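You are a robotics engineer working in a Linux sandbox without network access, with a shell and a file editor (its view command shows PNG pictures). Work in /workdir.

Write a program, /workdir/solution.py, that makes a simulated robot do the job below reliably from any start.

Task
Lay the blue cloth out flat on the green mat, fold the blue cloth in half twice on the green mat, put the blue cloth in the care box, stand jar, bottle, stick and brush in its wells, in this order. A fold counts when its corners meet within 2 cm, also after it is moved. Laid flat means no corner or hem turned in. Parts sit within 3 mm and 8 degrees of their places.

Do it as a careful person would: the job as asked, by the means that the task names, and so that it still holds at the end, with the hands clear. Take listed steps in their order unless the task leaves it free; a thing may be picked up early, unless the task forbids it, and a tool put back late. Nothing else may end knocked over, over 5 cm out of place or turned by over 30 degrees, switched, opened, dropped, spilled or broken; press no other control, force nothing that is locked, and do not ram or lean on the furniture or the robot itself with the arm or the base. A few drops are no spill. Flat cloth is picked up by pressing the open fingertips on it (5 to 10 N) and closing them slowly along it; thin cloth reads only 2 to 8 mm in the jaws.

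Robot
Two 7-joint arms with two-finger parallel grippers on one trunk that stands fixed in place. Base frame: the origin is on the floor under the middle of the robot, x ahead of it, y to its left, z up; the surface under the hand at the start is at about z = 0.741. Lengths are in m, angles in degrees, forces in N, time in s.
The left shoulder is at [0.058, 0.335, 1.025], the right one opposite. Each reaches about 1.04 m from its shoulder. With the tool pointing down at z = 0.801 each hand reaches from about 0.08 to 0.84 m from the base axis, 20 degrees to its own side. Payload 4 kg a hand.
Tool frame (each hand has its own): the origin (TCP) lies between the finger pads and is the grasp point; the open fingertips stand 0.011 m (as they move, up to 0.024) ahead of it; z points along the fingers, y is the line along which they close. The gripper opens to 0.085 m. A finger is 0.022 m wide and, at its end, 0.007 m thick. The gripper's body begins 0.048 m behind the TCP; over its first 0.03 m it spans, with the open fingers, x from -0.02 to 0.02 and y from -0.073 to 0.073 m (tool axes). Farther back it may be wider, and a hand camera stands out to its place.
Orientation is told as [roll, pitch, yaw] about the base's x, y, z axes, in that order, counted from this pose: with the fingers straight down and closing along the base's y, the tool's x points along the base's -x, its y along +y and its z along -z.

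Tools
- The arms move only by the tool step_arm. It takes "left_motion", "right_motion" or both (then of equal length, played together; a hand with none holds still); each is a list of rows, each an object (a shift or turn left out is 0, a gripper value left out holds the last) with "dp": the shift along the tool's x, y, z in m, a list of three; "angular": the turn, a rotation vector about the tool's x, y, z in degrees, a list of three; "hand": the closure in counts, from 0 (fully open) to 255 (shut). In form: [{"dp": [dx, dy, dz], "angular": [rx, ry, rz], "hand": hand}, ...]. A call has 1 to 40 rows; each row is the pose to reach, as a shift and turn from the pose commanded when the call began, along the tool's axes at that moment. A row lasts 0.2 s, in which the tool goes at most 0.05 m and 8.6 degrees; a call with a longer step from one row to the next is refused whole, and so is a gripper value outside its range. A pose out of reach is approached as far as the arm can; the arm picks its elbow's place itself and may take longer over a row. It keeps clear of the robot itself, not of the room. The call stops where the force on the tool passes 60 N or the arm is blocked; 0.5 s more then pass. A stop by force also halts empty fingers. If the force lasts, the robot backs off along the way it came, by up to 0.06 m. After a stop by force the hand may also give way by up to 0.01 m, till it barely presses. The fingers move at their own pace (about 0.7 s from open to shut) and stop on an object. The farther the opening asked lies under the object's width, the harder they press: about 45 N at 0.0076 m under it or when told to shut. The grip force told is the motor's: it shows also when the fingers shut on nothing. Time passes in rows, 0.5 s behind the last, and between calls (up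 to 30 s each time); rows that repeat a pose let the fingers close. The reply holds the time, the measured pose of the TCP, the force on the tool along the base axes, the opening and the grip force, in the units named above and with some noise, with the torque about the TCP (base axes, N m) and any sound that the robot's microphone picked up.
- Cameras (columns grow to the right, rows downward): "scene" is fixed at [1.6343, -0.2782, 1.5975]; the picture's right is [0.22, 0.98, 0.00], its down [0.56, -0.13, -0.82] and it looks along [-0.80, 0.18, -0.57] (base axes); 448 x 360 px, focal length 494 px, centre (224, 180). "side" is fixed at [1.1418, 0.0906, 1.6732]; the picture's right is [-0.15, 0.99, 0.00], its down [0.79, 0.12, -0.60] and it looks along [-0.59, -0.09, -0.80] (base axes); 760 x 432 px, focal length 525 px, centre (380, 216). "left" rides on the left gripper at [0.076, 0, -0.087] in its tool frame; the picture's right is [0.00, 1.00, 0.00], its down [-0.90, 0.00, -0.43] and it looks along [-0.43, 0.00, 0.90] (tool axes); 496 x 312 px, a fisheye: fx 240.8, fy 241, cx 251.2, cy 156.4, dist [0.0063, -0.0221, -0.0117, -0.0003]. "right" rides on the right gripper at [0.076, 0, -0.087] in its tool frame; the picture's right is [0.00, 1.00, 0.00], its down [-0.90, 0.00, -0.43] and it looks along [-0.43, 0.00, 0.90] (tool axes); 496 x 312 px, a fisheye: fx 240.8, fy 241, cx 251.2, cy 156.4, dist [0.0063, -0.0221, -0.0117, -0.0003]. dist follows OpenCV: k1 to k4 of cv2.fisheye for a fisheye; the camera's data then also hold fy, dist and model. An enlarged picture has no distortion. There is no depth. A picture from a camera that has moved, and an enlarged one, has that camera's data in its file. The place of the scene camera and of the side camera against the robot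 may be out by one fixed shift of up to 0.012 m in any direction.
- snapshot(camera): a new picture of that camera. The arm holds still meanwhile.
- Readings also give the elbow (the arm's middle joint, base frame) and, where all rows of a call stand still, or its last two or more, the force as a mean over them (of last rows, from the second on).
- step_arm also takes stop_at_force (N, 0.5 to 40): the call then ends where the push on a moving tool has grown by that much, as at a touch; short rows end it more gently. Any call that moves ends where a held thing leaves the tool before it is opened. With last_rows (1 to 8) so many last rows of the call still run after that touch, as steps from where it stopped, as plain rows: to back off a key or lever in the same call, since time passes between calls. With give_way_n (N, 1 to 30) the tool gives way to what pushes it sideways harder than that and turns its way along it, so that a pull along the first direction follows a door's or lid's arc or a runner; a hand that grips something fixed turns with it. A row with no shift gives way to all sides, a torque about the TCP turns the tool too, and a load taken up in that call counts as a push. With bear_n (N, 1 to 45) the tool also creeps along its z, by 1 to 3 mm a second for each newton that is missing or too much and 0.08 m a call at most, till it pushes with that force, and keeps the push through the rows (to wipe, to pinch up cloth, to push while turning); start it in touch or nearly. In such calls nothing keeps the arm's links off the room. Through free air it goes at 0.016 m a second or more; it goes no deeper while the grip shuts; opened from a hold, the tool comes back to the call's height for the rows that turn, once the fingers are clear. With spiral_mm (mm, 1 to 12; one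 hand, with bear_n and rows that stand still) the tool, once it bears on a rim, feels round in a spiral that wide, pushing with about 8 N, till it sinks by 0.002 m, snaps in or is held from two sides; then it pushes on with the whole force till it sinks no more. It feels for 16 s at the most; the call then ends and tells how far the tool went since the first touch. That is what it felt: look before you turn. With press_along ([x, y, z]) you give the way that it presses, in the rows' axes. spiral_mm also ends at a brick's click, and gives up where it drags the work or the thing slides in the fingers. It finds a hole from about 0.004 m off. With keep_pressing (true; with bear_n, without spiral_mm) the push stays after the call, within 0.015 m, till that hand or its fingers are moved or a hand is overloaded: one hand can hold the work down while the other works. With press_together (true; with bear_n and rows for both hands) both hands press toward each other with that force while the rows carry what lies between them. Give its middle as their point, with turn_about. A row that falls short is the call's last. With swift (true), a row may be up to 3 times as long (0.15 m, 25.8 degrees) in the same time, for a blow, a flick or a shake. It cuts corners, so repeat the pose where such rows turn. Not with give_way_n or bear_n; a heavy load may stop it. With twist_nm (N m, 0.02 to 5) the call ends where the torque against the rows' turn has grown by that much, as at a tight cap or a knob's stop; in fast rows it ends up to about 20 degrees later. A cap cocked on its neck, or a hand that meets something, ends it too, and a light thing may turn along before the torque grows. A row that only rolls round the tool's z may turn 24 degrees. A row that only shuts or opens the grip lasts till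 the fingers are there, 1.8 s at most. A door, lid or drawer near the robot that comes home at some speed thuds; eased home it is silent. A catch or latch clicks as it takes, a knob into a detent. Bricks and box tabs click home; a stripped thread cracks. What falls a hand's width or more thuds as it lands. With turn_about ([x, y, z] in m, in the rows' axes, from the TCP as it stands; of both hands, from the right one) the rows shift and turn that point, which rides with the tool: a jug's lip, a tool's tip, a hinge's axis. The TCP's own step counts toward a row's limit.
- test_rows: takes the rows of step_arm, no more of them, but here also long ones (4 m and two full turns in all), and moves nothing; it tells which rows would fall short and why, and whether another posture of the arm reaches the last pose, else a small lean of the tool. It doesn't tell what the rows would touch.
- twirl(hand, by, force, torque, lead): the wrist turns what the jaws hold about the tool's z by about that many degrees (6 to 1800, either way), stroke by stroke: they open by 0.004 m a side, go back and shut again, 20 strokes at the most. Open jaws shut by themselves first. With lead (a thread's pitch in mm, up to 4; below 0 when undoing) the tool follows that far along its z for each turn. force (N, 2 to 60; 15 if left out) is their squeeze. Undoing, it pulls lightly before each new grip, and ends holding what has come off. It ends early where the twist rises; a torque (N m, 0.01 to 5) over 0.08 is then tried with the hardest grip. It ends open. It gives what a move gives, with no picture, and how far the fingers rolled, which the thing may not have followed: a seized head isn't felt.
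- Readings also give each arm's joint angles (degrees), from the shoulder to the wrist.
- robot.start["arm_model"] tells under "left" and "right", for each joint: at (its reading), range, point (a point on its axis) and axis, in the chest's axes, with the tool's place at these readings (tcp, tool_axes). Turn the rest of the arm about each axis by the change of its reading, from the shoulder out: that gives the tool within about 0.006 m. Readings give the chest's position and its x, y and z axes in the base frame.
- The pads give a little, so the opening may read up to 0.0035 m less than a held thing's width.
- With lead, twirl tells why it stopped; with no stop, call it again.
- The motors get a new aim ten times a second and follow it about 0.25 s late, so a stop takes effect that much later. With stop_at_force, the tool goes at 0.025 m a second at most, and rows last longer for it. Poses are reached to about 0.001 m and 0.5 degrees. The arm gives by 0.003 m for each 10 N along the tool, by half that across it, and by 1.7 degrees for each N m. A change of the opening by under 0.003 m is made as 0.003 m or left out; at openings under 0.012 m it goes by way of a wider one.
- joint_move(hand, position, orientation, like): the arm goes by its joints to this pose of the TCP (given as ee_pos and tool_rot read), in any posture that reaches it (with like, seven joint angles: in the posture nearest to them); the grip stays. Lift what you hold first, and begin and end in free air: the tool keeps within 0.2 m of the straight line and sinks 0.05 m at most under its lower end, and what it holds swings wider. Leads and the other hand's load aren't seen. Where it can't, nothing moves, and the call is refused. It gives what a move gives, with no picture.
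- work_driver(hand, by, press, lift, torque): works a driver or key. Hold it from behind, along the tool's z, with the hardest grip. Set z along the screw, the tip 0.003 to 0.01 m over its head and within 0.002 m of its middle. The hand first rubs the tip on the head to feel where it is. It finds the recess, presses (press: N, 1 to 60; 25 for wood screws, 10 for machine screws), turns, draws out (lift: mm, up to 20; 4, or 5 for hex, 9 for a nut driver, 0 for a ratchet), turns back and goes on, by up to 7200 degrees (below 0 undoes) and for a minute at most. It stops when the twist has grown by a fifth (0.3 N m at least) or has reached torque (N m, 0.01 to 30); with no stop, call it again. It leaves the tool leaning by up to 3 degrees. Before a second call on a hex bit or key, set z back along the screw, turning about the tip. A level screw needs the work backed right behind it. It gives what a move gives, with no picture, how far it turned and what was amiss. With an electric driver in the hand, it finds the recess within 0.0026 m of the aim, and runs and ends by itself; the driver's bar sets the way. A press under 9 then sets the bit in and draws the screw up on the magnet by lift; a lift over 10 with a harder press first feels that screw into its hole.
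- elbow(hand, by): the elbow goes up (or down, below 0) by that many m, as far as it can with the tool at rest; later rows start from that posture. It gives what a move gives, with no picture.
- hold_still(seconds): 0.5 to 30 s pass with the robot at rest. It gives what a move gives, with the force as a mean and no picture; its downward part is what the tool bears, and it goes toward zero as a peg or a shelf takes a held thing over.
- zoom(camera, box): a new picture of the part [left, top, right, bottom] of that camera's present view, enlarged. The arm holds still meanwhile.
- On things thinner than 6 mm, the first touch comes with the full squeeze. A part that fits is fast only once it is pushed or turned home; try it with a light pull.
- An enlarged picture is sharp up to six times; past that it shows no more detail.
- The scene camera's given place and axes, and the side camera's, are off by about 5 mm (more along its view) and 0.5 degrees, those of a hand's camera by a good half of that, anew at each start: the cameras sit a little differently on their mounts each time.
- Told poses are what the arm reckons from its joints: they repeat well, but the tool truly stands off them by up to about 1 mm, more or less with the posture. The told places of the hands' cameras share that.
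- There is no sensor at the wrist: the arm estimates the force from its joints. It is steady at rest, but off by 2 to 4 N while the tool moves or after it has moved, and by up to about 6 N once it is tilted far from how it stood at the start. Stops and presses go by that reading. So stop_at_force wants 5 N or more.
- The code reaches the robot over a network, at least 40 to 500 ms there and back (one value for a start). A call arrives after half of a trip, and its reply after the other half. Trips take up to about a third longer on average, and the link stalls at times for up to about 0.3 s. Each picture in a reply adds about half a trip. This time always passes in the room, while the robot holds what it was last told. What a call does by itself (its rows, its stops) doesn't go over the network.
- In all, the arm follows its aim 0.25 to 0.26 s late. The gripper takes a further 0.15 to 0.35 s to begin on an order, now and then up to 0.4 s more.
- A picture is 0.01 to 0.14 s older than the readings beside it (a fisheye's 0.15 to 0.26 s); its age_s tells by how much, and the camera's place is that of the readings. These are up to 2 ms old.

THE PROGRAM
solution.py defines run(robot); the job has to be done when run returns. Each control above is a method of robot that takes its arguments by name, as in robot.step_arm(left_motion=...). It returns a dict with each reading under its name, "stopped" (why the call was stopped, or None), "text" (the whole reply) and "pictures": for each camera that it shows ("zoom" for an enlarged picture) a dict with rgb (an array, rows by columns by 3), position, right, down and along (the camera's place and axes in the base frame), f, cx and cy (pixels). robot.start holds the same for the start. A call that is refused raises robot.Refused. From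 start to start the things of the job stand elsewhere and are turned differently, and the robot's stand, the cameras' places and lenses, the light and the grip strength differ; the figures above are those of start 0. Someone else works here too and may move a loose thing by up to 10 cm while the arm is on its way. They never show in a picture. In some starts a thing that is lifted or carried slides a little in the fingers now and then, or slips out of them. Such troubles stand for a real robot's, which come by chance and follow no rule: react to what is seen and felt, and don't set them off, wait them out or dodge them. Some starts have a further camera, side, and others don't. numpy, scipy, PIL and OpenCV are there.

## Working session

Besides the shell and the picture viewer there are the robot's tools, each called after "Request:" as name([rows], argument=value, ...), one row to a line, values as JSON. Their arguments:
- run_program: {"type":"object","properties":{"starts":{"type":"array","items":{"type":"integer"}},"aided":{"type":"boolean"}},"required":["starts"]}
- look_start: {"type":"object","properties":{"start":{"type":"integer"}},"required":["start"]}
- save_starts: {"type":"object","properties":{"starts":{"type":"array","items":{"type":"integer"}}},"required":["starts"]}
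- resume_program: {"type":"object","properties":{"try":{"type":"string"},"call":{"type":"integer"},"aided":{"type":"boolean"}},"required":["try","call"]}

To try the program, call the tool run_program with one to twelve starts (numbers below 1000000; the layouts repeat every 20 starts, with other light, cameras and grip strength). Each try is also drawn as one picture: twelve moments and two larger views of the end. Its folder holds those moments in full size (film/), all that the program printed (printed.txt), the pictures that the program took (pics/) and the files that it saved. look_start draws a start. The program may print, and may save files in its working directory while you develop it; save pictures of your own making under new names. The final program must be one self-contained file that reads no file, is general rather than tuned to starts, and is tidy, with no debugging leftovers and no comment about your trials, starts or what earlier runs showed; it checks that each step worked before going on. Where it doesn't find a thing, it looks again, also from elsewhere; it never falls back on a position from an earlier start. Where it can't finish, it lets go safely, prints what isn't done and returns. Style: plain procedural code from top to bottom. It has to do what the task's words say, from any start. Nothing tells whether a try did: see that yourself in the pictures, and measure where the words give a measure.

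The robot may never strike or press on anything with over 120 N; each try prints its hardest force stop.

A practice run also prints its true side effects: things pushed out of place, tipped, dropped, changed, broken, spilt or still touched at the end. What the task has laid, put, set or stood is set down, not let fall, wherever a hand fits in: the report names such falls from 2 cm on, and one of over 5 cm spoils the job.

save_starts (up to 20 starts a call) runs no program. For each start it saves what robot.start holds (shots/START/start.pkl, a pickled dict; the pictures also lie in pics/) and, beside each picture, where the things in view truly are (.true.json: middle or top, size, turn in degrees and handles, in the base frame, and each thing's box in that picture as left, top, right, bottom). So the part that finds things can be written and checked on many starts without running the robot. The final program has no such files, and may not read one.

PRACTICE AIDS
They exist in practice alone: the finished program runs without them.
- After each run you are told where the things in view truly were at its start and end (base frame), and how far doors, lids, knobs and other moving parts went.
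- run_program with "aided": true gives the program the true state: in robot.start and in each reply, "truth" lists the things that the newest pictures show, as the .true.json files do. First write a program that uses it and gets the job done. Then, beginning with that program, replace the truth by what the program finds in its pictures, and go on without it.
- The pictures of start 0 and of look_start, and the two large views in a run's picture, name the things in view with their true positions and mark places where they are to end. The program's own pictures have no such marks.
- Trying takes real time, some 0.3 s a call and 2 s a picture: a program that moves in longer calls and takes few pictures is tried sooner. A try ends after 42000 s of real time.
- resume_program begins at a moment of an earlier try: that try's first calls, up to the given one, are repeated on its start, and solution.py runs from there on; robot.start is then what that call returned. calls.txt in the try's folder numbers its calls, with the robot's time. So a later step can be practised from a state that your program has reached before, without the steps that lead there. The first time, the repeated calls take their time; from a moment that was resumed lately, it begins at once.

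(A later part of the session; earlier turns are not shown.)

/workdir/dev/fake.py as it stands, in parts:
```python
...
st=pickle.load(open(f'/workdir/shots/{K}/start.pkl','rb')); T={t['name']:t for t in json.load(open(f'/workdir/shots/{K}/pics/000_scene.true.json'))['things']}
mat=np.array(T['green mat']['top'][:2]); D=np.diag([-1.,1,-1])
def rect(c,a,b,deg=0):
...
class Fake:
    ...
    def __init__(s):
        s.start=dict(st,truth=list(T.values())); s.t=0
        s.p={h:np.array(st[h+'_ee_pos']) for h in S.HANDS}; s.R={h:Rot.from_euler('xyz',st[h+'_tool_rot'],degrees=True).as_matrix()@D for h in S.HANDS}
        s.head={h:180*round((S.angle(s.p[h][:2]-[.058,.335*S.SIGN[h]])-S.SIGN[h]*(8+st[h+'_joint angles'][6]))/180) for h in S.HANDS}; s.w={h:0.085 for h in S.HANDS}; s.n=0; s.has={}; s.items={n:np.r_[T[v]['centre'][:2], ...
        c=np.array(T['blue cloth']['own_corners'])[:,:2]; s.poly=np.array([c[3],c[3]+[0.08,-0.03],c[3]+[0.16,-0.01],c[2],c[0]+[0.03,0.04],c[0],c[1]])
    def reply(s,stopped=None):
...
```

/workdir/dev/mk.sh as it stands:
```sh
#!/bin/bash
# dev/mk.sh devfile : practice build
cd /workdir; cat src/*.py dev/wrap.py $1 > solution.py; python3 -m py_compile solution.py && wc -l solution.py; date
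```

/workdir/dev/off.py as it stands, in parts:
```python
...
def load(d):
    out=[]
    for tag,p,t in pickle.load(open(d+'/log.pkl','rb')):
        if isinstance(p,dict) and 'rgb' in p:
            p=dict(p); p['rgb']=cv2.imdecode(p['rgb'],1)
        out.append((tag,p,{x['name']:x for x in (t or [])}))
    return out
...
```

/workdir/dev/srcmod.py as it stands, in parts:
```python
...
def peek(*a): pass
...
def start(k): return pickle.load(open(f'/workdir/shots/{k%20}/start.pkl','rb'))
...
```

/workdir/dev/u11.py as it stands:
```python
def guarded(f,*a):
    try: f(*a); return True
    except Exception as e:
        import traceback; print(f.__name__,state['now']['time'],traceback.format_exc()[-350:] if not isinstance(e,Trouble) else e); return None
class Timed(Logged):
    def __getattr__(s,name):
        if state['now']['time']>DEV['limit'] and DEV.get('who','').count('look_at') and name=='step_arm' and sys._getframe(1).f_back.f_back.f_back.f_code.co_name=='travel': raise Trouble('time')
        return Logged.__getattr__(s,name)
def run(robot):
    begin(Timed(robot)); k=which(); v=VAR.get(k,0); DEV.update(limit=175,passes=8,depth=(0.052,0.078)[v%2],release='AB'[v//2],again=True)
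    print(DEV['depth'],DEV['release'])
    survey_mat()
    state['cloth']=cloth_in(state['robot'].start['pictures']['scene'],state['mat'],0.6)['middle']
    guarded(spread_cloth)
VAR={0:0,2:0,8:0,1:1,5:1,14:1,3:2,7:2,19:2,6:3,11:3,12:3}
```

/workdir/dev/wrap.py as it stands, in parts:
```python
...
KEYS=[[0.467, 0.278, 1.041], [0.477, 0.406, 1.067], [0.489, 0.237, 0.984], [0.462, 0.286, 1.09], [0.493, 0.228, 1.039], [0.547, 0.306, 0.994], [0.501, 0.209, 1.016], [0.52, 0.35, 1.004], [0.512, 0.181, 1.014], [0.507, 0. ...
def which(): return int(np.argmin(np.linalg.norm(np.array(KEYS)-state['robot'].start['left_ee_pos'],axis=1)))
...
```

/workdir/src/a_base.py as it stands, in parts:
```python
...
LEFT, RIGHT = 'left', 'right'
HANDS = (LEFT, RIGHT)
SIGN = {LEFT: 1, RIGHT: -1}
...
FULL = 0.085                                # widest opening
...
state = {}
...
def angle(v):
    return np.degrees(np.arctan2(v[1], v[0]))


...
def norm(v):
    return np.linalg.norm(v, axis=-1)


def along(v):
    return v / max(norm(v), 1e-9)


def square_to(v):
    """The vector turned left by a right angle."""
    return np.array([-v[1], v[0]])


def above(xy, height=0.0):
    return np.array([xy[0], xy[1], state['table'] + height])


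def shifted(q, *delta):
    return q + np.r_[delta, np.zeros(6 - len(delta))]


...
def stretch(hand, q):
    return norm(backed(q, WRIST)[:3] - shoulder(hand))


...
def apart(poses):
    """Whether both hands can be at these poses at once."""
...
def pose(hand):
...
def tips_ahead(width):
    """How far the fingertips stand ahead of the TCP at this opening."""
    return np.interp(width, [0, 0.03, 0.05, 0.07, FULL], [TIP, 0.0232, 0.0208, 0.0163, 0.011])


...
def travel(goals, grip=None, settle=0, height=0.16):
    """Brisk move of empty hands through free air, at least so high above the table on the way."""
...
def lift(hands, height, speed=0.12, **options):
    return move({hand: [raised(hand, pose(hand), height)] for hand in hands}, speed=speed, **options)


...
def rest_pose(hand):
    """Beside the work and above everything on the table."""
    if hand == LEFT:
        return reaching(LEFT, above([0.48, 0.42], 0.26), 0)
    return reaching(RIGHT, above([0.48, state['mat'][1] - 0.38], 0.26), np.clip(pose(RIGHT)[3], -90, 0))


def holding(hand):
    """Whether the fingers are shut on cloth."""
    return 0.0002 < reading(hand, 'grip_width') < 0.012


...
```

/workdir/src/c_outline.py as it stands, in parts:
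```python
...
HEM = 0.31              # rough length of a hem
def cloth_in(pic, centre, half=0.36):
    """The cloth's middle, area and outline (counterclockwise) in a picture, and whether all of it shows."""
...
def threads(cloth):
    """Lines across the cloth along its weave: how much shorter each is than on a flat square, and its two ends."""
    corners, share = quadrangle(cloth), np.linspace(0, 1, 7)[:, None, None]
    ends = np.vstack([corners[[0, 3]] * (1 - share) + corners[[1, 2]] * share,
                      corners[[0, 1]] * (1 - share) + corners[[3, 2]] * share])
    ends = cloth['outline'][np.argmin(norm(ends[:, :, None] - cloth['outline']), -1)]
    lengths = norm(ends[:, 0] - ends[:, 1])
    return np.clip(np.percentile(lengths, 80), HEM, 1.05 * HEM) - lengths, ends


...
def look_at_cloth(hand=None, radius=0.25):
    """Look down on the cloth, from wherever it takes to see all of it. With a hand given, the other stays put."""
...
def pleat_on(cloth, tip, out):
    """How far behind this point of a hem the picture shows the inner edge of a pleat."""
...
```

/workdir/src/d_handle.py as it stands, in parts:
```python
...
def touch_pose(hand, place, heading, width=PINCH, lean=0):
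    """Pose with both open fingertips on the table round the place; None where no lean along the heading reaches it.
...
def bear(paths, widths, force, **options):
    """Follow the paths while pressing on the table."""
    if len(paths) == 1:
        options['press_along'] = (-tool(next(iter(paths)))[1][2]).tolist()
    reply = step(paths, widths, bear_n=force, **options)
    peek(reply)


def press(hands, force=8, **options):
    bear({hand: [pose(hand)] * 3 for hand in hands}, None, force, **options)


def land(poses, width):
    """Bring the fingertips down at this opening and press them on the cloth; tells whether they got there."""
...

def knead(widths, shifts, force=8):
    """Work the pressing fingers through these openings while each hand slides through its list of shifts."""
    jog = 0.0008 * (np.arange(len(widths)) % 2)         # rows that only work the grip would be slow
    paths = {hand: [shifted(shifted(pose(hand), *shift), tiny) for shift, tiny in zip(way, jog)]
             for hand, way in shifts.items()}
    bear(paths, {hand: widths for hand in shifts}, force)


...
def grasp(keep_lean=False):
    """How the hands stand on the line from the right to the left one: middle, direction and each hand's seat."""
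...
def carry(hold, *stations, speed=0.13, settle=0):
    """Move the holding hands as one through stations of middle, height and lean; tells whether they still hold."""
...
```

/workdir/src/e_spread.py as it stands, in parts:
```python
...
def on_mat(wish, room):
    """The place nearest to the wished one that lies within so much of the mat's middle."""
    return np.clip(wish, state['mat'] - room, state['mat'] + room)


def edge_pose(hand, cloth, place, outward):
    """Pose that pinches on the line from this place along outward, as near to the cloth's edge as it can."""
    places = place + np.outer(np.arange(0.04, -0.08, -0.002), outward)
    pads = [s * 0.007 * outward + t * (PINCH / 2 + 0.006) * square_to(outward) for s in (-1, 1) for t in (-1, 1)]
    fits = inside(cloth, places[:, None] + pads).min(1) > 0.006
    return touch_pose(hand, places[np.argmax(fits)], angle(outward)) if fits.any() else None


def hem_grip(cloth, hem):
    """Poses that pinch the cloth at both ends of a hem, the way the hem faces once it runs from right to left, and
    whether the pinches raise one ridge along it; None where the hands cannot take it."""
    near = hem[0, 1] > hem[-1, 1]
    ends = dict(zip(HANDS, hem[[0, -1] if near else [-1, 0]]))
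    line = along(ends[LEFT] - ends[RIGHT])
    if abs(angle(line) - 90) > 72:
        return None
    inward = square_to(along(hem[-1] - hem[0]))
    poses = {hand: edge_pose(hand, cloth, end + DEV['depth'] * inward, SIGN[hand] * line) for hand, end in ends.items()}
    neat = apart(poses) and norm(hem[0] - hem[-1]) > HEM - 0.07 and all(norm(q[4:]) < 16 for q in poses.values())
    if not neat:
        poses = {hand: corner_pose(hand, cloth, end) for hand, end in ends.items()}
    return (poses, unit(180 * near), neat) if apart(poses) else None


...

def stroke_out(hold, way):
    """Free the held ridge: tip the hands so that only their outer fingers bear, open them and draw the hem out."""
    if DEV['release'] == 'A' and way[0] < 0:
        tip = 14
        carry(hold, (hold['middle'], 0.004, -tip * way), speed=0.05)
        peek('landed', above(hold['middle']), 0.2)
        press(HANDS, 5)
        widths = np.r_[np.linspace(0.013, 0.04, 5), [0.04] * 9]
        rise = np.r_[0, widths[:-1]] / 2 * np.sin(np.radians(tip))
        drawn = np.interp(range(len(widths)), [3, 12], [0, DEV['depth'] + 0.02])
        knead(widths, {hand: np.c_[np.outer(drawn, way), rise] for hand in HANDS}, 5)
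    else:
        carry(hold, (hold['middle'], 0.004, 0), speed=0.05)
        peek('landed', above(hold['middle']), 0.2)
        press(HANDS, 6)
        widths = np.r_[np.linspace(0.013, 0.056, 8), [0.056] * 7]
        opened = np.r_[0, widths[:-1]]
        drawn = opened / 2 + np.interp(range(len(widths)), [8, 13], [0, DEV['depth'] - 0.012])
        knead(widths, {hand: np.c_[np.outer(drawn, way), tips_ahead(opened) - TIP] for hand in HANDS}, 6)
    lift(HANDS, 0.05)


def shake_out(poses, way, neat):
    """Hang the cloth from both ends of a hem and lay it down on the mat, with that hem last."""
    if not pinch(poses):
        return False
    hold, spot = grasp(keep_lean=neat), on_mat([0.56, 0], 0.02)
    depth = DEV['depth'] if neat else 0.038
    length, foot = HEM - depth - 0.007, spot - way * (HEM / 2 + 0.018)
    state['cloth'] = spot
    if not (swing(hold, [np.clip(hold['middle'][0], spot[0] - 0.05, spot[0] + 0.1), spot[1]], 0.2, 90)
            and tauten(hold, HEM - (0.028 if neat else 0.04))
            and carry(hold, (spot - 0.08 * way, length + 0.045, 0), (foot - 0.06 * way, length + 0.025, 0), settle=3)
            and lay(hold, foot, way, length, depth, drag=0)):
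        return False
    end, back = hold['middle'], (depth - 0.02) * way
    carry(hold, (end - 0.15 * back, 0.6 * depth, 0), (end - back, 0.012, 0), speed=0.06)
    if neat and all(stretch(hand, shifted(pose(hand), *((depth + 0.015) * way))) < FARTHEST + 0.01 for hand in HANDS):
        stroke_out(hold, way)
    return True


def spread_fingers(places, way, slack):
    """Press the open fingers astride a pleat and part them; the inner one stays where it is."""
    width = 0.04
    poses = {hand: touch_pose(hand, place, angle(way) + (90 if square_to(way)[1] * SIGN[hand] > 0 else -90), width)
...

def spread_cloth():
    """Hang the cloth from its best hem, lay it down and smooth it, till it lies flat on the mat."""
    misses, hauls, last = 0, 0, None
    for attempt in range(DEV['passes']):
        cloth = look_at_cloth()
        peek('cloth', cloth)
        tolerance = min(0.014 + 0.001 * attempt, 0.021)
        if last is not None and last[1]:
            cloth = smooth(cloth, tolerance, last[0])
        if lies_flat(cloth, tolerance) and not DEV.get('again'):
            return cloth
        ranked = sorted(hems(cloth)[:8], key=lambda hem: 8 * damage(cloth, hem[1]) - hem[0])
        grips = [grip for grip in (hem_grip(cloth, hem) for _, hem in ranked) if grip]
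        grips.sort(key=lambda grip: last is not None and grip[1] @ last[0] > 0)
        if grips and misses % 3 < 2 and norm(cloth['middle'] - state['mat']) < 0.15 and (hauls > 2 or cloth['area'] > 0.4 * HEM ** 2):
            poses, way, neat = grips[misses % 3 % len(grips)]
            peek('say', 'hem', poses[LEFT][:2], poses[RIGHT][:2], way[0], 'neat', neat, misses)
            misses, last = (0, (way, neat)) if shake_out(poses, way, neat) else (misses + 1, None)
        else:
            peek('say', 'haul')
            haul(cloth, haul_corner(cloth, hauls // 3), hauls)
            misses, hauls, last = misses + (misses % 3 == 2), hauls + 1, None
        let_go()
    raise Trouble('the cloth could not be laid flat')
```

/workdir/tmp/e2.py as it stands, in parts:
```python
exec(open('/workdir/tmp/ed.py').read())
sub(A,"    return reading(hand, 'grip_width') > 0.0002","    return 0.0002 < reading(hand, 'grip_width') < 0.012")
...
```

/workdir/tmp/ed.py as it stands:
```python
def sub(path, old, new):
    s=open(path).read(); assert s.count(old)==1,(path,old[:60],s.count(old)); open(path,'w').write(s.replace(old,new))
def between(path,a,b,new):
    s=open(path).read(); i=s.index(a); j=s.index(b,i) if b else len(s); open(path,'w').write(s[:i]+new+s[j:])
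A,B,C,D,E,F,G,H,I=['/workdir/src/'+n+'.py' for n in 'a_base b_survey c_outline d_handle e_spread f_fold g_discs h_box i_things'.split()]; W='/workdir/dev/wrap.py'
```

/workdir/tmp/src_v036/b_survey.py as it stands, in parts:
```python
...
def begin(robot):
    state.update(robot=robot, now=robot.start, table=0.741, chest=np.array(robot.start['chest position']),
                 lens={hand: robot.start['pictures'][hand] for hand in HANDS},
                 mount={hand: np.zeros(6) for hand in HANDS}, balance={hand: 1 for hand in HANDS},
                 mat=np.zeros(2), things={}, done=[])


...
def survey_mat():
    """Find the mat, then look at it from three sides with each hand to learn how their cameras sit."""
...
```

```bash
cd /workdir
cat > tmp/e.py <<'E'
exec(open('/workdir/tmp/ed.py').read())
sub(A,"0.0002 < reading","0.0006 < reading")
sub(C,"np.linspace(0, 1, 7)[:, None, None]","np.linspace(0, 1, 9)[:, None, None]")
sub(D,'''def knead(widths, shifts, force=8):
    """Work the pressing fingers through these openings while each hand slides through its list of shifts."""
    jog = 0.0008 * (np.arange(len(widths)) % 2)         # rows that only work the grip would be slow
    paths = {hand: [shifted(shifted(pose(hand), *shift), tiny) for shift, tiny in zip(way, jog)]
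             for hand, way in shifts.items()}
    bear(paths, {hand: widths for hand in shifts}, force)''','''def knead(widths, shifts, force=8):
    """Work the pressing fingers through these openings while each hand slides through its list of shifts."""
    jog = 0.0008 * (np.arange(40) % 2)                  # rows that only work the grip would be slow
    paths = {hand: [shifted(shifted(pose(hand), *shift), tiny) for shift, tiny in zip(way, jog)]
             for hand, way in shifts.items()}
    bear(paths, widths if isinstance(widths, dict) else {hand: widths for hand in shifts}, force)''')
sub(E,"pads).min(1) > 0.006","pads).min(1) > 0.009")
sub(E,"end + DEV['depth'] * inward","end + DEV['depth'][int(near)] * inward")
sub(E,"depth = DEV['depth'] if neat else 0.038","depth = DEV['depth'][int(way[0] < 0)] if neat else 0.038")
between(E,'def stroke_out','def shake_out','''def stroke_out(hold, way, depth):
    """Free the held ridge: tip the hands so that only their outer fingers bear, open them and draw the hem out."""
    tip = 14
    carry(hold, (hold['middle'], 0.004, -tip * way), speed=0.05)
    press(HANDS, 5)
    widths = np.r_[np.linspace(0.013, 0.04, 5), [0.04] * 9]
    rise = np.r_[0, widths[:-1]] / 2 * np.sin(np.radians(tip))
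    drawn = np.interp(range(len(widths)), [3, 12], [0, DEV['tow']])
    knead(widths, {hand: np.c_[np.outer(drawn, way), rise] for hand in HANDS}, 5)
    lift(HANDS, 0.05)


''')
between(E,"    if neat and all(stretch(hand","def spread_cloth",'''    peek('landed', above(hold['middle']), 0.2)
    if neat and way[0] < 0 and DEV['tow']:
        stroke_out(hold, way, depth)
    return True


def spread_fingers(pleats, out):
    """Press the open fingers astride each pleat (its middle, width and slack) and part them; the inner ones stay."""
    width = max(width for _, width, _ in pleats.values())
    heading = {hand: angle(out) + (90 if square_to(out)[1] * SIGN[hand] > 0 else -90) for hand in pleats}
    poses = {hand: touch_pose(hand, place, heading[hand], width, lean=6 * (len(pleats) - 1))
             for hand, (place, _, _) in pleats.items()}
    if len(poses) == 1:
        travel({hand: rest_pose(hand) for hand in HANDS if hand not in poses})
    if not ((len(poses) == 1 or apart(poses)) and land(poses, width)):
        return False
    peek('astride', above(np.mean([p[0] for p in pleats.values()], 0)), 0.2)
    widths = {hand: np.interp(range(12), [0, 8], [width, min(width + slack + 0.008, FULL)])
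              for hand, (_, _, slack) in pleats.items()}
    opened = {hand: np.r_[width, widths[hand][:-1]] for hand in poses}
    knead(widths, {hand: np.c_[np.outer(gaps - width, out) / 2, tips_ahead(gaps) - tips_ahead(width)]
                   for hand, gaps in opened.items()}, 6)
    lift(poses, 0.05)
    return True


def smooth(cloth, tolerance, way):
    """Open what is left of the pleat behind the hem that faces this way, for as long as that helps."""
    before = np.inf
    for _ in range(5):
        short, ends = threads(cloth)
        half = np.s_[:9] if abs((ends[4, 0] - ends[4, 1]) @ way) > abs((ends[13, 0] - ends[13, 1]) @ way) else np.s_[9:]
        short, tips = short[half], np.array([pair[np.argmax(pair @ way)] for pair in ends[half]])
        if tips[0, 1] < tips[-1, 1]:
            short, tips = short[::-1], tips[::-1]
        peek('say', 'threads', np.round(short * 1000))
        if short.max() < tolerance or short.mean() > before - 0.002 or cloth['area'] < 0.6 * HEM ** 2:
            break
        before, line = short.mean(), along(tips[0] - tips[-1])
        out = square_to(line) * np.sign(square_to(line) @ way)
        tips[[0, -1]] += np.outer([-0.02, 0.02], line)
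        first = int(np.argmax(short))
        second = max((k for k in range(9) if abs(k - first) > 3), key=lambda k: short[k])
        chosen = (2, 6) if short[[2, 6]].min() > tolerance else sorted((first, second)) if short[second] > 0.01 else [first]
        pleats = {}
        for hand, k in zip(HANDS if len(chosen) == 2 or tips[first, 1] > 0 else [RIGHT], chosen):
            inner = pleat_on(cloth, tips[k], out) + 0.004
            outer = max(inner - 0.03 - short[k] / 3, 0.014)
            inner = max(inner, outer + 0.035)
            pleats[hand] = tips[k] - (inner + outer) / 2 * out, inner - outer, short[k]
        peek('say', 'stretch', chosen, [np.round([(tips[k] - p[0]) @ out, p[1]], 3).tolist() for k, p in zip(chosen, pleats.values())])
        if not spread_fingers(pleats, out):
            break
        cloth = look_at_cloth()
        peek('cloth', cloth)
    return cloth


''')
sub(E,"grasp(keep_lean=neat), on_mat([0.56, 0], 0.02)","grasp(keep_lean=neat), on_mat([0.5, 0], 0.02)")
sub(E,"    end, back = hold['middle']","    peek('laid', above(hold['middle']), 0.2)\n    end, back = hold['middle']")
sub(E,"    hold, spot = grasp(keep_lean=neat)","    peek('pinched', above(state['cloth']), 0.2)\n    hold, spot = grasp(keep_lean=neat)")
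s=open(W).read(); i=s.index('KEYS='); j=s.index('NAMES=')
import json
K=[]
for k in range(20):
    T={t['name']:t for t in json.load(open(f'/workdir/shots/{k}/pics/000_scene.true.json'))['things']}; K.append(T['green mat']['top'][:2]+T['blue cloth']['centre'][:2])
open(W,'w').write(s[:i]+f"KEYS={K}\ndef which():\n    T={{t['name']:t for t in state['robot'].start['truth']}}\n    return int(np.argmin(np.linalg.norm(np.array(KEYS)-(T['green mat']['top'][:2]+T['blue cloth']['centre'][:2]),axis=1)))\n"+s[j:])
print([k[:2] for k in K])
E
python3 tmp/e.py; python3 - <<'E'
s=open('/workdir/dev/u11.py').read(); i=s.index('def run(')
open('/workdir/dev/u11.py','w').write(s[:i]+'''def run(robot):
    begin(Timed(robot)); k=which(); v=VAR.get(k,0); DEV.update(limit=195,passes=8,depth=((0.052,0.052),(0.078,0.052),(0.052,0.078))[v%3],tow=(0,0.045)[v//3],again=True)
    print(k,DEV['depth'],DEV['tow'])
    survey_mat()
    state['cloth']=cloth_in(state['robot'].start['pictures']['scene'],state['mat'],0.6)['middle']
    guarded(spread_cloth)
VAR={0:0,2:0,8:1,1:1,5:2,14:2,3:3,7:3,19:4,6:4,11:5,12:5}
''')
E
bash dev/mk.sh dev/u11.py; for k in 0 1 19 6 8 14; do python3 dev/fake.py $k 2>&1 | tail -5; done; grep stretch tmp/notes.txt | tail -5
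```

```text
[[0.61, 0.0], [0.61, 0.05], [0.56, -0.1], [0.56, -0.05], [0.61, -0.1], [0.51, -0.1], [0.56, -0.1], [0.61, -0.05], [0.51, -0.15], [0.61, -0.15], [0.71, -0.1], [0.56, -0.05], [0.61, 0.0], [0.61, 0.0], [0.66, -0.1], [0.51, 0.0], [0.51, -0.05], [0.51, 0.0], [0.56, -0.1], [0.66, 0.0]]
1740 solution.py
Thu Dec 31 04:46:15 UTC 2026
0 (0.052, 0.052) 0
spread_cloth 198.0 time
calls 97 time 198
1 (0.078, 0.052) 0
spread_cloth 196.1 time
calls 93 time 196
19 (0.078, 0.052) 0.045
  fake: left heading -174 ['travel', 'survey_mat', 'run', '<module>']
spread_cloth 198.0 time
calls 94 time 198
6 (0.078, 0.052) 0.045
spread_cloth 220.3 time
calls 108 time 220
8 (0.078, 0.052) 0
spread_cloth 195.3 time
calls 94 time 195
14 (0.052, 0.078) 0
spread_cloth 213.9 time
calls 103 time 214
57.5 stretch [0, 4] [[0.112, 0.039], [0.115, 0.035]]
96.5 stretch [0, 4] [[0.112, 0.039], [0.115, 0.035]]
135.7 stretch [0, 4] [[0.112, 0.039], [0.115, 0.035]]
174.7 stretch [0, 4] [[0.112, 0.039], [0.115, 0.035]]
213.9 stretch [0, 4] [[0.112, 0.039], [0.115, 0.035]]
```

```bash
cd /workdir; ls; wc -l src/*.py; cat dev/u11.py
```

```text
__pycache__
dev
pics
runs
shots
solution.py
src
start0
tmp
  386 src/a_base.py
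   93 src/b_survey.py
  147 src/c_outline.py
  181 src/d_handle.py
  170 src/e_spread.py
  163 src/f_fold.py
  162 src/g_discs.py
   81 src/h_box.py
  249 src/i_things.py
   33 src/j_run.py
 1665 total
def guarded(f,*a):
    try: f(*a); return True
    except Exception as e:
        import traceback; print(f.__name__,state['now']['time'],traceback.format_exc()[-350:] if not isinstance(e,Trouble) else e); return None
class Timed(Logged):
    def __getattr__(s,name):
        if state['now']['time']>DEV['limit'] and DEV.get('who','').count('look_at') and name=='step_arm' and sys._getframe(1).f_back.f_back.f_back.f_code.co_name=='travel': raise Trouble('time')
        return Logged.__getattr__(s,name)
def run(robot):
    begin(Timed(robot)); k=which(); v=VAR.get(k,0); DEV.update(limit=195,passes=8,depth=((0.052,0.052),(0.078,0.052),(0.052,0.078))[v%3],tow=(0,0.045)[v//3],again=True)
    print(k,DEV['depth'],DEV['tow'])
    survey_mat()
    state['cloth']=cloth_in(state['robot'].start['pictures']['scene'],state['mat'],0.6)['middle']
    guarded(spread_cloth)
VAR={0:0,2:0,8:1,1:1,5:2,14:2,3:3,7:3,19:4,6:4,11:5,12:5}
```

Request:
run_program(starts=[20,22,28,21,25,34,23,27,39,26,31,32], aided=true)

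```text
start 20: the program ran to its end; ended at 199 s after 97 calls; force stops 0; side effects: none; picture: runs/038_start20/film.png
truly, at the start (base frame, m): blue cloth middle [0.78, 0.292, 0.759], its own corners [[0.661, 0.288, 0.741], [0.763, 0.268, 0.741], [0.91, 0.366, 0.741], [0.758, 0.218, 0.741]], 27% lying open; green mat top [0.61, 0.0, 0.741], turned -90.0 degrees; care box top [0.615, -0.345, 0.746], turned -90.0 degrees; polish jar middle [0.505, 0.228, 0.764], turned 25.0 degrees; dip bottle middle [0.521, 0.35, 0.777], turned 100.0 degrees; rouge stick middle [0.405, 0.465, 0.769], turned -119.0 degrees; dusting brush middle [0.518, 0.285, 0.777], turned -69.0 degrees; walnut care box middle [0.58, -0.345, 0.755], turned -90.0 degrees
truly, at the end (base frame, m): blue cloth middle [0.599, -0.004, 0.744], its own corners [[0.503, 0.156, 0.742], [0.733, 0.15, 0.742], [0.736, -0.164, 0.742], [0.49, -0.138, 0.751]], 78% lying open; green mat top [0.61, 0.0, 0.741], turned -90.0 degrees; care box top [0.615, -0.345, 0.746], turned -90.0 degrees; polish jar middle [0.505, 0.228, 0.764], turned 25.0 degrees; dip bottle middle [0.521, 0.35, 0.777], turned 100.0 degrees; rouge stick middle [0.405, 0.465, 0.769], turned -119.0 degrees; dusting brush middle [0.518, 0.285, 0.777], turned -69.0 degrees
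0 (0.052, 0.052) 0
spread_cloth 198.4 time

start 22: the program ran to its end; ended at 206 s after 102 calls; force stops 0; side effects: none; picture: runs/038_start22/film.png
truly, at the start (base frame, m): blue cloth middle [0.689, 0.198, 0.759], its own corners [[0.575, 0.231, 0.741], [0.663, 0.201, 0.74], [0.843, 0.229, 0.741], [0.653, 0.122, 0.741]], 28% lying open; green mat top [0.56, -0.1, 0.741], turned -90.0 degrees; care box top [0.565, -0.445, 0.746], turned -90.0 degrees; polish jar middle [0.515, 0.188, 0.763], turned 91.0 degrees; dip bottle middle [0.401, 0.339, 0.777], turned 24.0 degrees; rouge stick middle [0.5, 0.245, 0.769], turned 130.0 degrees; dusting brush middle [0.446, 0.227, 0.777], turned -143.0 degrees
truly, at the end (base frame, m): blue cloth middle [0.534, -0.079, 0.743], its own corners [[0.411, 0.07, 0.742], [0.682, 0.074, 0.742], [0.689, -0.234, 0.742], [0.382, -0.227, 0.743]], 94% lying open; green mat top [0.56, -0.1, 0.741], turned -90.0 degrees; care box top [0.565, -0.445, 0.746], turned -90.0 degrees; polish jar middle [0.515, 0.188, 0.763], turned 91.0 degrees; dip bottle middle [0.401, 0.339, 0.777], turned 24.0 degrees; rouge stick middle [0.5, 0.245, 0.769], turned 130.0 degrees; dusting brush middle [0.446, 0.227, 0.777], turned -143.0 degrees
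2 (0.052, 0.052) 0
  ! 200.7 spread_fingers/lift stopped in row 3 (right hand): the held thing left the tool; the comma 
spread_cloth 205.2 time

start 28: the program ran to its end; ended at 199 s after 107 calls; force stops 0; side effects: none; picture: runs/038_start28/film.png
truly, at the start (base frame, m): blue cloth middle [0.659, 0.123, 0.759], its own corners [[0.548, 0.148, 0.741], [0.644, 0.109, 0.741], [0.791, 0.177, 0.741], [0.623, 0.043, 0.742]], 29% lying open; green mat top [0.51, -0.15, 0.741], turned -90.0 degrees; care box top [0.515, -0.495, 0.746], turned -90.0 degrees; polish jar middle [0.332, 0.242, 0.763], turned 135.0 degrees; dip bottle middle [0.407, 0.249, 0.777], turned -65.0 degrees; rouge stick middle [0.376, 0.109, 0.769], turned 44.0 degrees; dusting brush middle [0.351, 0.154, 0.777], turned -10.0 degrees; walnut care box middle [0.48, -0.495, 0.755], turned -90.0 degrees
truly, at the end (base frame, m): blue cloth middle [0.515, -0.129, 0.744], its own corners [[0.374, 0.027, 0.742], [0.658, 0.019, 0.742], [0.657, -0.291, 0.742], [0.419, -0.284, 0.742]], 84% lying open; green mat top [0.51, -0.15, 0.741], turned -90.0 degrees; care box top [0.515, -0.495, 0.746], turned -90.0 degrees; polish jar middle [0.332, 0.242, 0.763], turned 135.0 degrees; dip bottle middle [0.407, 0.249, 0.777], turned -65.0 degrees; rouge stick middle [0.376, 0.109, 0.769], turned 44.0 degrees; dusting brush middle [0.351, 0.154, 0.777], turned -10.0 degrees
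8 (0.078, 0.052) 0
spread_cloth 198.4 time

start 21: the program ran to its end; ended at 200 s after 109 calls; force stops 0; side effects: none; picture: runs/038_start21/film.png
truly, at the start (base frame, m): blue cloth middle [0.753, 0.34, 0.758], its own corners [[0.637, 0.357, 0.741], [0.737, 0.342, 0.741], [0.877, 0.406, 0.741], [0.726, 0.272, 0.741]], 26% lying open; green mat top [0.61, 0.05, 0.741], turned -90.0 degrees; care box top [0.615, -0.295, 0.746], turned -90.0 degrees; polish jar middle [0.519, 0.359, 0.763], turned 53.0 degrees; dip bottle middle [0.66, 0.492, 0.777], turned -113.0 degrees; rouge stick middle [0.456, 0.497, 0.769], turned 116.0 degrees; dusting brush middle [0.512, 0.42, 0.777], turned 12.0 degrees; walnut care box middle [0.58, -0.295, 0.755], turned -90.0 degrees
truly, at the end (base frame, m): blue cloth middle [0.597, 0.036, 0.746], its own corners [[0.464, 0.198, 0.742], [0.733, 0.159, 0.742], [0.729, -0.128, 0.742], [0.478, -0.114, 0.742]], 81% lying open; green mat top [0.61, 0.05, 0.741], turned -90.0 degrees; care box top [0.615, -0.295, 0.746], turned -90.0 degrees; polish jar middle [0.519, 0.359, 0.763], turned 53.0 degrees; dip bottle middle [0.66, 0.492, 0.777], turned -113.0 degrees; rouge stick middle [0.456, 0.497, 0.769], turned 116.0 degrees; dusting brush middle [0.512, 0.42, 0.777], turned 12.0 degrees
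1 (0.078, 0.052) 0
  ! 191.6 pinch/lift stopped in row 2 (left hand): the held thing left the tool; the comman 
spread_cloth 199.7 time

start 25: the program ran to its end; ended at 205 s after 111 calls; force stops 0; side effects: none; picture: runs/038_start25/film.png
truly, at the start (base frame, m): blue cloth middle [0.675, 0.167, 0.761], its own corners [[0.562, 0.206, 0.741], [0.654, 0.179, 0.74], [0.805, 0.167, 0.741], [0.639, 0.085, 0.742]], 28% lying open; green mat top [0.51, -0.1, 0.741], turned -90.0 degrees; care box top [0.515, -0.445, 0.746], turned -90.0 degrees; polish jar middle [0.404, 0.166, 0.763], turned -88.0 degrees; dip bottle middle [0.346, 0.23, 0.777], turned 8.0 degrees; rouge stick middle [0.535, 0.307, 0.769], turned 68.0 degrees; dusting brush middle [0.335, 0.286, 0.777], turned -109.0 degrees; walnut care box middle [0.48, -0.445, 0.755], turned -90.0 degrees
truly, at the end (base frame, m): blue cloth middle [0.513, -0.079, 0.744], its own corners [[0.396, 0.08, 0.742], [0.638, 0.068, 0.742], [0.641, -0.238, 0.742], [0.398, -0.231, 0.745]], 78% lying open; green mat top [0.51, -0.1, 0.741], turned -90.0 degrees; care box top [0.515, -0.445, 0.746], turned -90.0 degrees; polish jar middle [0.404, 0.166, 0.763], turned -88.0 degrees; dip bottle middle [0.346, 0.23, 0.777], turned 8.0 degrees; rouge stick middle [0.535, 0.307, 0.769], turned 68.0 degrees; dusting brush middle [0.335, 0.286, 0.777], turned -109.0 degrees
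5 (0.052, 0.078) 0
  ! 102.9 spread_fingers/lift stopped in row 3 (right hand): the held thing left the tool; the comma 
  ! 118.5 spread_fingers/lift stopped in row 3 (right hand): the held thing left the tool; the comma 
  ! 185.6 spread_fingers/lift stopped in row 4 (left hand): the held thing left the tool; the comman 
spread_cloth 204.4 time

start 34: the program ran to its end; ended at 268 s after 145 calls; force stops 0; side effects: none; picture: runs/038_start34/film.png
truly, at the start (base frame, m): blue cloth middle [0.784, 0.129, 0.759], its own corners [[0.684, 0.187, 0.741], [0.757, 0.134, 0.741], [0.944, 0.111, 0.741], [0.74, 0.118, 0.755]], 24% lying open; green mat top [0.66, -0.1, 0.741], turned -90.0 degrees; care box top [0.665, -0.445, 0.746], turned -90.0 degrees; polish jar middle [0.49, 0.242, 0.763], turned -56.0 degrees; dip bottle middle [0.589, 0.166, 0.777], turned 71.0 degrees; rouge stick middle [0.728, 0.282, 0.769], turned 176.0 degrees; dusting brush middle [0.498, 0.157, 0.777], turned 17.0 degrees; walnut care box middle [0.63, -0.445, 0.755], turned -90.0 degrees
truly, at the end (base frame, m): blue cloth middle [0.635, -0.079, 0.744], its own corners [[0.495, 0.079, 0.742], [0.732, 0.069, 0.742], [0.737, -0.238, 0.748], [0.503, -0.232, 0.746]], 76% lying open; green mat top [0.66, -0.1, 0.741], turned -90.0 degrees; care box top [0.665, -0.445, 0.746], turned -90.0 degrees; polish jar middle [0.49, 0.242, 0.763], turned -56.0 degrees; dip bottle middle [0.589, 0.166, 0.777], turned 71.0 degrees; rouge stick middle [0.728, 0.282, 0.769], turned 176.0 degrees; dusting brush middle [0.498, 0.157, 0.777], turned 17.0 degrees
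14 (0.052, 0.078) 0
  ! 103.1 spread_fingers/lift stopped in row 4 (left hand): the held thing left the tool; the comman 
  ! 172.3 spread_fingers/lift stopped in row 4 (left hand): the held thing left the tool; the comman 
  ! 189.1 spread_fingers/lift stopped in row 4 (left hand): the held thing left the tool; the comman 
  ! 205.6 spread_fingers/lift stopped in row 4 (left hand): the held thing left the tool; the comman 
  ! 222.7 spread_fingers/lift stopped in row 4 (left hand): the held thing left the tool; the comman 
spread_cloth 267.9 time

start 23: the program ran to its end; ended at 197 s after 111 calls; force stops 0; side effects: none; picture: runs/038_start23/film.png
truly, at the start (base frame, m): blue cloth middle [0.662, 0.196, 0.76], its own corners [[0.535, 0.237, 0.743], [0.641, 0.211, 0.741], [0.783, 0.225, 0.741], [0.626, 0.105, 0.742]], 28% lying open; green mat top [0.56, -0.05, 0.741], turned -90.0 degrees; care box top [0.565, -0.395, 0.746], turned -90.0 degrees; polish jar middle [0.419, 0.383, 0.763], turned 174.0 degrees; dip bottle middle [0.533, 0.378, 0.777], turned 17.0 degrees; rouge stick middle [0.445, 0.229, 0.769], turned 25.0 degrees; dusting brush middle [0.377, 0.237, 0.777], turned -53.0 degrees; walnut care box middle [0.53, -0.395, 0.755], turned -90.0 degrees
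truly, at the end (base frame, m): blue cloth middle [0.547, -0.032, 0.744], its own corners [[0.394, 0.117, 0.742], [0.689, 0.122, 0.749], [0.699, -0.186, 0.742], [0.421, -0.179, 0.742]], 91% lying open; green mat top [0.56, -0.05, 0.741], turned -90.0 degrees; care box top [0.565, -0.395, 0.746], turned -90.0 degrees; polish jar middle [0.419, 0.383, 0.763], turned 174.0 degrees; dip bottle middle [0.533, 0.378, 0.777], turned 17.0 degrees; rouge stick middle [0.445, 0.229, 0.769], turned 25.0 degrees; dusting brush middle [0.377, 0.237, 0.777], turned -53.0 degrees
3 (0.052, 0.052) 0.045
  ! 107.9 spread_fingers/lift stopped in row 3 (left hand): the held thing left the tool; the comman 
spread_cloth 197.0 time

start 27: the program ran to its end; ended at 203 s after 97 calls; force stops 0; side effects: none; picture: runs/038_start27/film.png
truly, at the start (base frame, m): blue cloth middle [0.707, 0.236, 0.76], its own corners [[0.593, 0.257, 0.741], [0.676, 0.227, 0.74], [0.841, 0.278, 0.741], [0.679, 0.177, 0.741]], 24% lying open; green mat top [0.61, -0.05, 0.741], turned -90.0 degrees; care box top [0.615, -0.395, 0.746], turned -90.0 degrees; polish jar middle [0.455, 0.283, 0.763], turned -108.0 degrees; dip bottle middle [0.606, 0.359, 0.777], turned -47.0 degrees; rouge stick middle [0.668, 0.375, 0.769], turned -21.0 degrees; dusting brush middle [0.575, 0.298, 0.777], turned 87.0 degrees; walnut care box middle [0.58, -0.395, 0.755], turned -90.0 degrees
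truly, at the end (base frame, m): blue cloth middle [0.567, -0.027, 0.745], its own corners [[0.435, 0.128, 0.752], [0.692, 0.117, 0.742], [0.717, -0.18, 0.742], [0.427, -0.179, 0.749]], 89% lying open; green mat top [0.61, -0.05, 0.741], turned -90.0 degrees; care box top [0.615, -0.395, 0.746], turned -90.0 degrees; polish jar middle [0.455, 0.283, 0.763], turned -108.0 degrees; dip bottle middle [0.606, 0.359, 0.777], turned -47.0 degrees; rouge stick middle [0.668, 0.375, 0.769], turned -21.0 degrees; dusting brush middle [0.575, 0.298, 0.777], turned 87.0 degrees
7 (0.052, 0.052) 0.045
  ! 121.5 spread_fingers/lift stopped in row 4 (left hand): the held thing left the tool; the comman 
spread_cloth 202.0 time

start 39: the program ran to its end; ended at 205 s after 109 calls; force stops 0; side effects: none; picture: runs/038_start39/film.png
truly, at the start (base frame, m): blue cloth middle [0.799, 0.238, 0.756], its own corners [[0.698, 0.295, 0.741], [0.78, 0.246, 0.741], [0.955, 0.207, 0.741], [0.766, 0.155, 0.743]], 25% lying open; green mat top [0.66, 0.0, 0.741], turned -90.0 degrees; care box top [0.665, -0.345, 0.746], turned -90.0 degrees; polish jar middle [0.554, 0.43, 0.763], turned -158.0 degrees; dip bottle middle [0.68, 0.409, 0.777], turned 107.0 degrees; rouge stick middle [0.649, 0.263, 0.769], turned 64.0 degrees; dusting brush middle [0.485, 0.46, 0.777], turned -1.0 degrees; walnut care box middle [0.63, -0.345, 0.755], turned -90.0 degrees
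truly, at the end (base frame, m): blue cloth middle [0.632, 0.001, 0.745], its own corners [[0.502, 0.154, 0.742], [0.771, 0.152, 0.743], [0.773, -0.161, 0.742], [0.518, -0.154, 0.742]], 82% lying open; green mat top [0.66, 0.0, 0.741], turned -90.0 degrees; care box top [0.665, -0.345, 0.746], turned -90.0 degrees; polish jar middle [0.554, 0.43, 0.763], turned -158.0 degrees; dip bottle middle [0.68, 0.409, 0.777], turned 107.0 degrees; rouge stick middle [0.649, 0.263, 0.769], turned 64.0 degrees; dusting brush middle [0.485, 0.46, 0.777], turned -1.0 degrees
19 (0.078, 0.052) 0.045
spread_cloth 205.0 time

start 26: the program ran to its end; ended at 210 s after 109 calls; force stops 0; side effects: none; picture: runs/038_start26/film.png
truly, at the start (base frame, m): blue cloth middle [0.674, 0.183, 0.755], its own corners [[0.549, 0.17, 0.743], [0.65, 0.178, 0.741], [0.818, 0.254, 0.741], [0.642, 0.12, 0.741]], 27% lying open; green mat top [0.56, -0.1, 0.741], turned -90.0 degrees; care box top [0.565, -0.445, 0.746], turned -90.0 degrees; polish jar middle [0.378, 0.197, 0.763], turned -167.0 degrees; dip bottle middle [0.388, 0.259, 0.777], turned -66.0 degrees; rouge stick middle [0.548, 0.151, 0.769], turned 75.0 degrees; dusting brush middle [0.593, 0.341, 0.777], turned 109.0 degrees; walnut care box middle [0.53, -0.445, 0.755], turned -90.0 degrees
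truly, at the end (base frame, m): blue cloth middle [0.532, -0.072, 0.743], its own corners [[0.365, 0.072, 0.742], [0.673, 0.088, 0.742], [0.699, -0.22, 0.742], [0.388, -0.234, 0.744]], 97% lying open; green mat top [0.56, -0.1, 0.741], turned -90.0 degrees; care box top [0.565, -0.445, 0.746], turned -90.0 degrees; polish jar middle [0.378, 0.197, 0.763], turned -167.0 degrees; dip bottle middle [0.388, 0.259, 0.777], turned -66.0 degrees; rouge stick middle [0.548, 0.151, 0.769], turned 75.0 degrees; dusting brush middle [0.593, 0.341, 0.777], turned 109.0 degrees
6 (0.078, 0.052) 0.045
spread_cloth 209.3 time

start 31: the program ran to its end; ended at 199 s after 101 calls; force stops 0; side effects: none; picture: runs/038_start31/film.png
truly, at the start (base frame, m): blue cloth middle [0.699, 0.183, 0.76], its own corners [[0.586, 0.22, 0.741], [0.677, 0.184, 0.741], [0.845, 0.2, 0.741], [0.656, 0.139, 0.743]], 25% lying open; green mat top [0.56, -0.05, 0.741], turned -90.0 degrees; care box top [0.565, -0.395, 0.746], turned -90.0 degrees; polish jar middle [0.408, 0.33, 0.763], turned 129.0 degrees; dip bottle middle [0.427, 0.212, 0.777], turned 164.0 degrees; rouge stick middle [0.569, 0.233, 0.769], turned -92.0 degrees; dusting brush middle [0.404, 0.267, 0.777], turned 176.0 degrees; walnut care box middle [0.53, -0.395, 0.755], turned -90.0 degrees
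truly, at the end (base frame, m): blue cloth middle [0.531, -0.028, 0.744], its own corners [[0.388, 0.127, 0.742], [0.671, 0.124, 0.742], [0.668, -0.184, 0.742], [0.408, -0.183, 0.75]], 87% lying open; green mat top [0.56, -0.05, 0.741], turned -90.0 degrees; care box top [0.565, -0.395, 0.746], turned -90.0 degrees; polish jar middle [0.408, 0.33, 0.763], turned 129.0 degrees; dip bottle middle [0.427, 0.212, 0.777], turned 164.0 degrees; rouge stick middle [0.569, 0.233, 0.769], turned -92.0 degrees; dusting brush middle [0.404, 0.267, 0.777], turned 176.0 degrees
11 (0.052, 0.078) 0.045
  ! 71.1 shake_out/carry stopped in row 6 (right hand): the held thing left the tool; the comma 
spread_cloth 198.3 time

start 32: the program ran to its end; ended at 294 s after 140 calls; force stops 0; side effects: none; picture: runs/038_start32/film.png
truly, at the start (base frame, m): blue cloth middle [0.713, 0.323, 0.759], its own corners [[0.598, 0.373, 0.741], [0.691, 0.337, 0.74], [0.861, 0.322, 0.741], [0.672, 0.295, 0.741]], 27% lying open; green mat top [0.61, 0.0, 0.741], turned -90.0 degrees; care box top [0.615, -0.345, 0.746], turned -90.0 degrees; polish jar middle [0.488, 0.265, 0.763], turned -58.0 degrees; dip bottle middle [0.478, 0.441, 0.777], turned 162.0 degrees; rouge stick middle [0.429, 0.347, 0.769], turned -129.0 degrees; dusting brush middle [0.505, 0.332, 0.777], turned -176.0 degrees
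truly, at the end (base frame, m): blue cloth middle [0.59, 0.004, 0.745], its own corners [[0.445, 0.162, 0.742], [0.707, 0.152, 0.745], [0.698, -0.154, 0.742], [0.453, -0.152, 0.75]], 80% lying open; green mat top [0.61, 0.0, 0.741], turned -90.0 degrees; care box top [0.615, -0.345, 0.746], turned -90.0 degrees; polish jar middle [0.488, 0.265, 0.763], turned -58.0 degrees; dip bottle middle [0.478, 0.441, 0.777], turned 162.0 degrees; rouge stick middle [0.429, 0.347, 0.769], turned -129.0 degrees; dusting brush middle [0.505, 0.332, 0.777], turned -176.0 degrees
12 (0.052, 0.078) 0.045
  ! 114.8 spread_fingers/lift stopped in row 3 (left hand): the held thing left the tool; the comman 
spread_cloth 293.5 time
```

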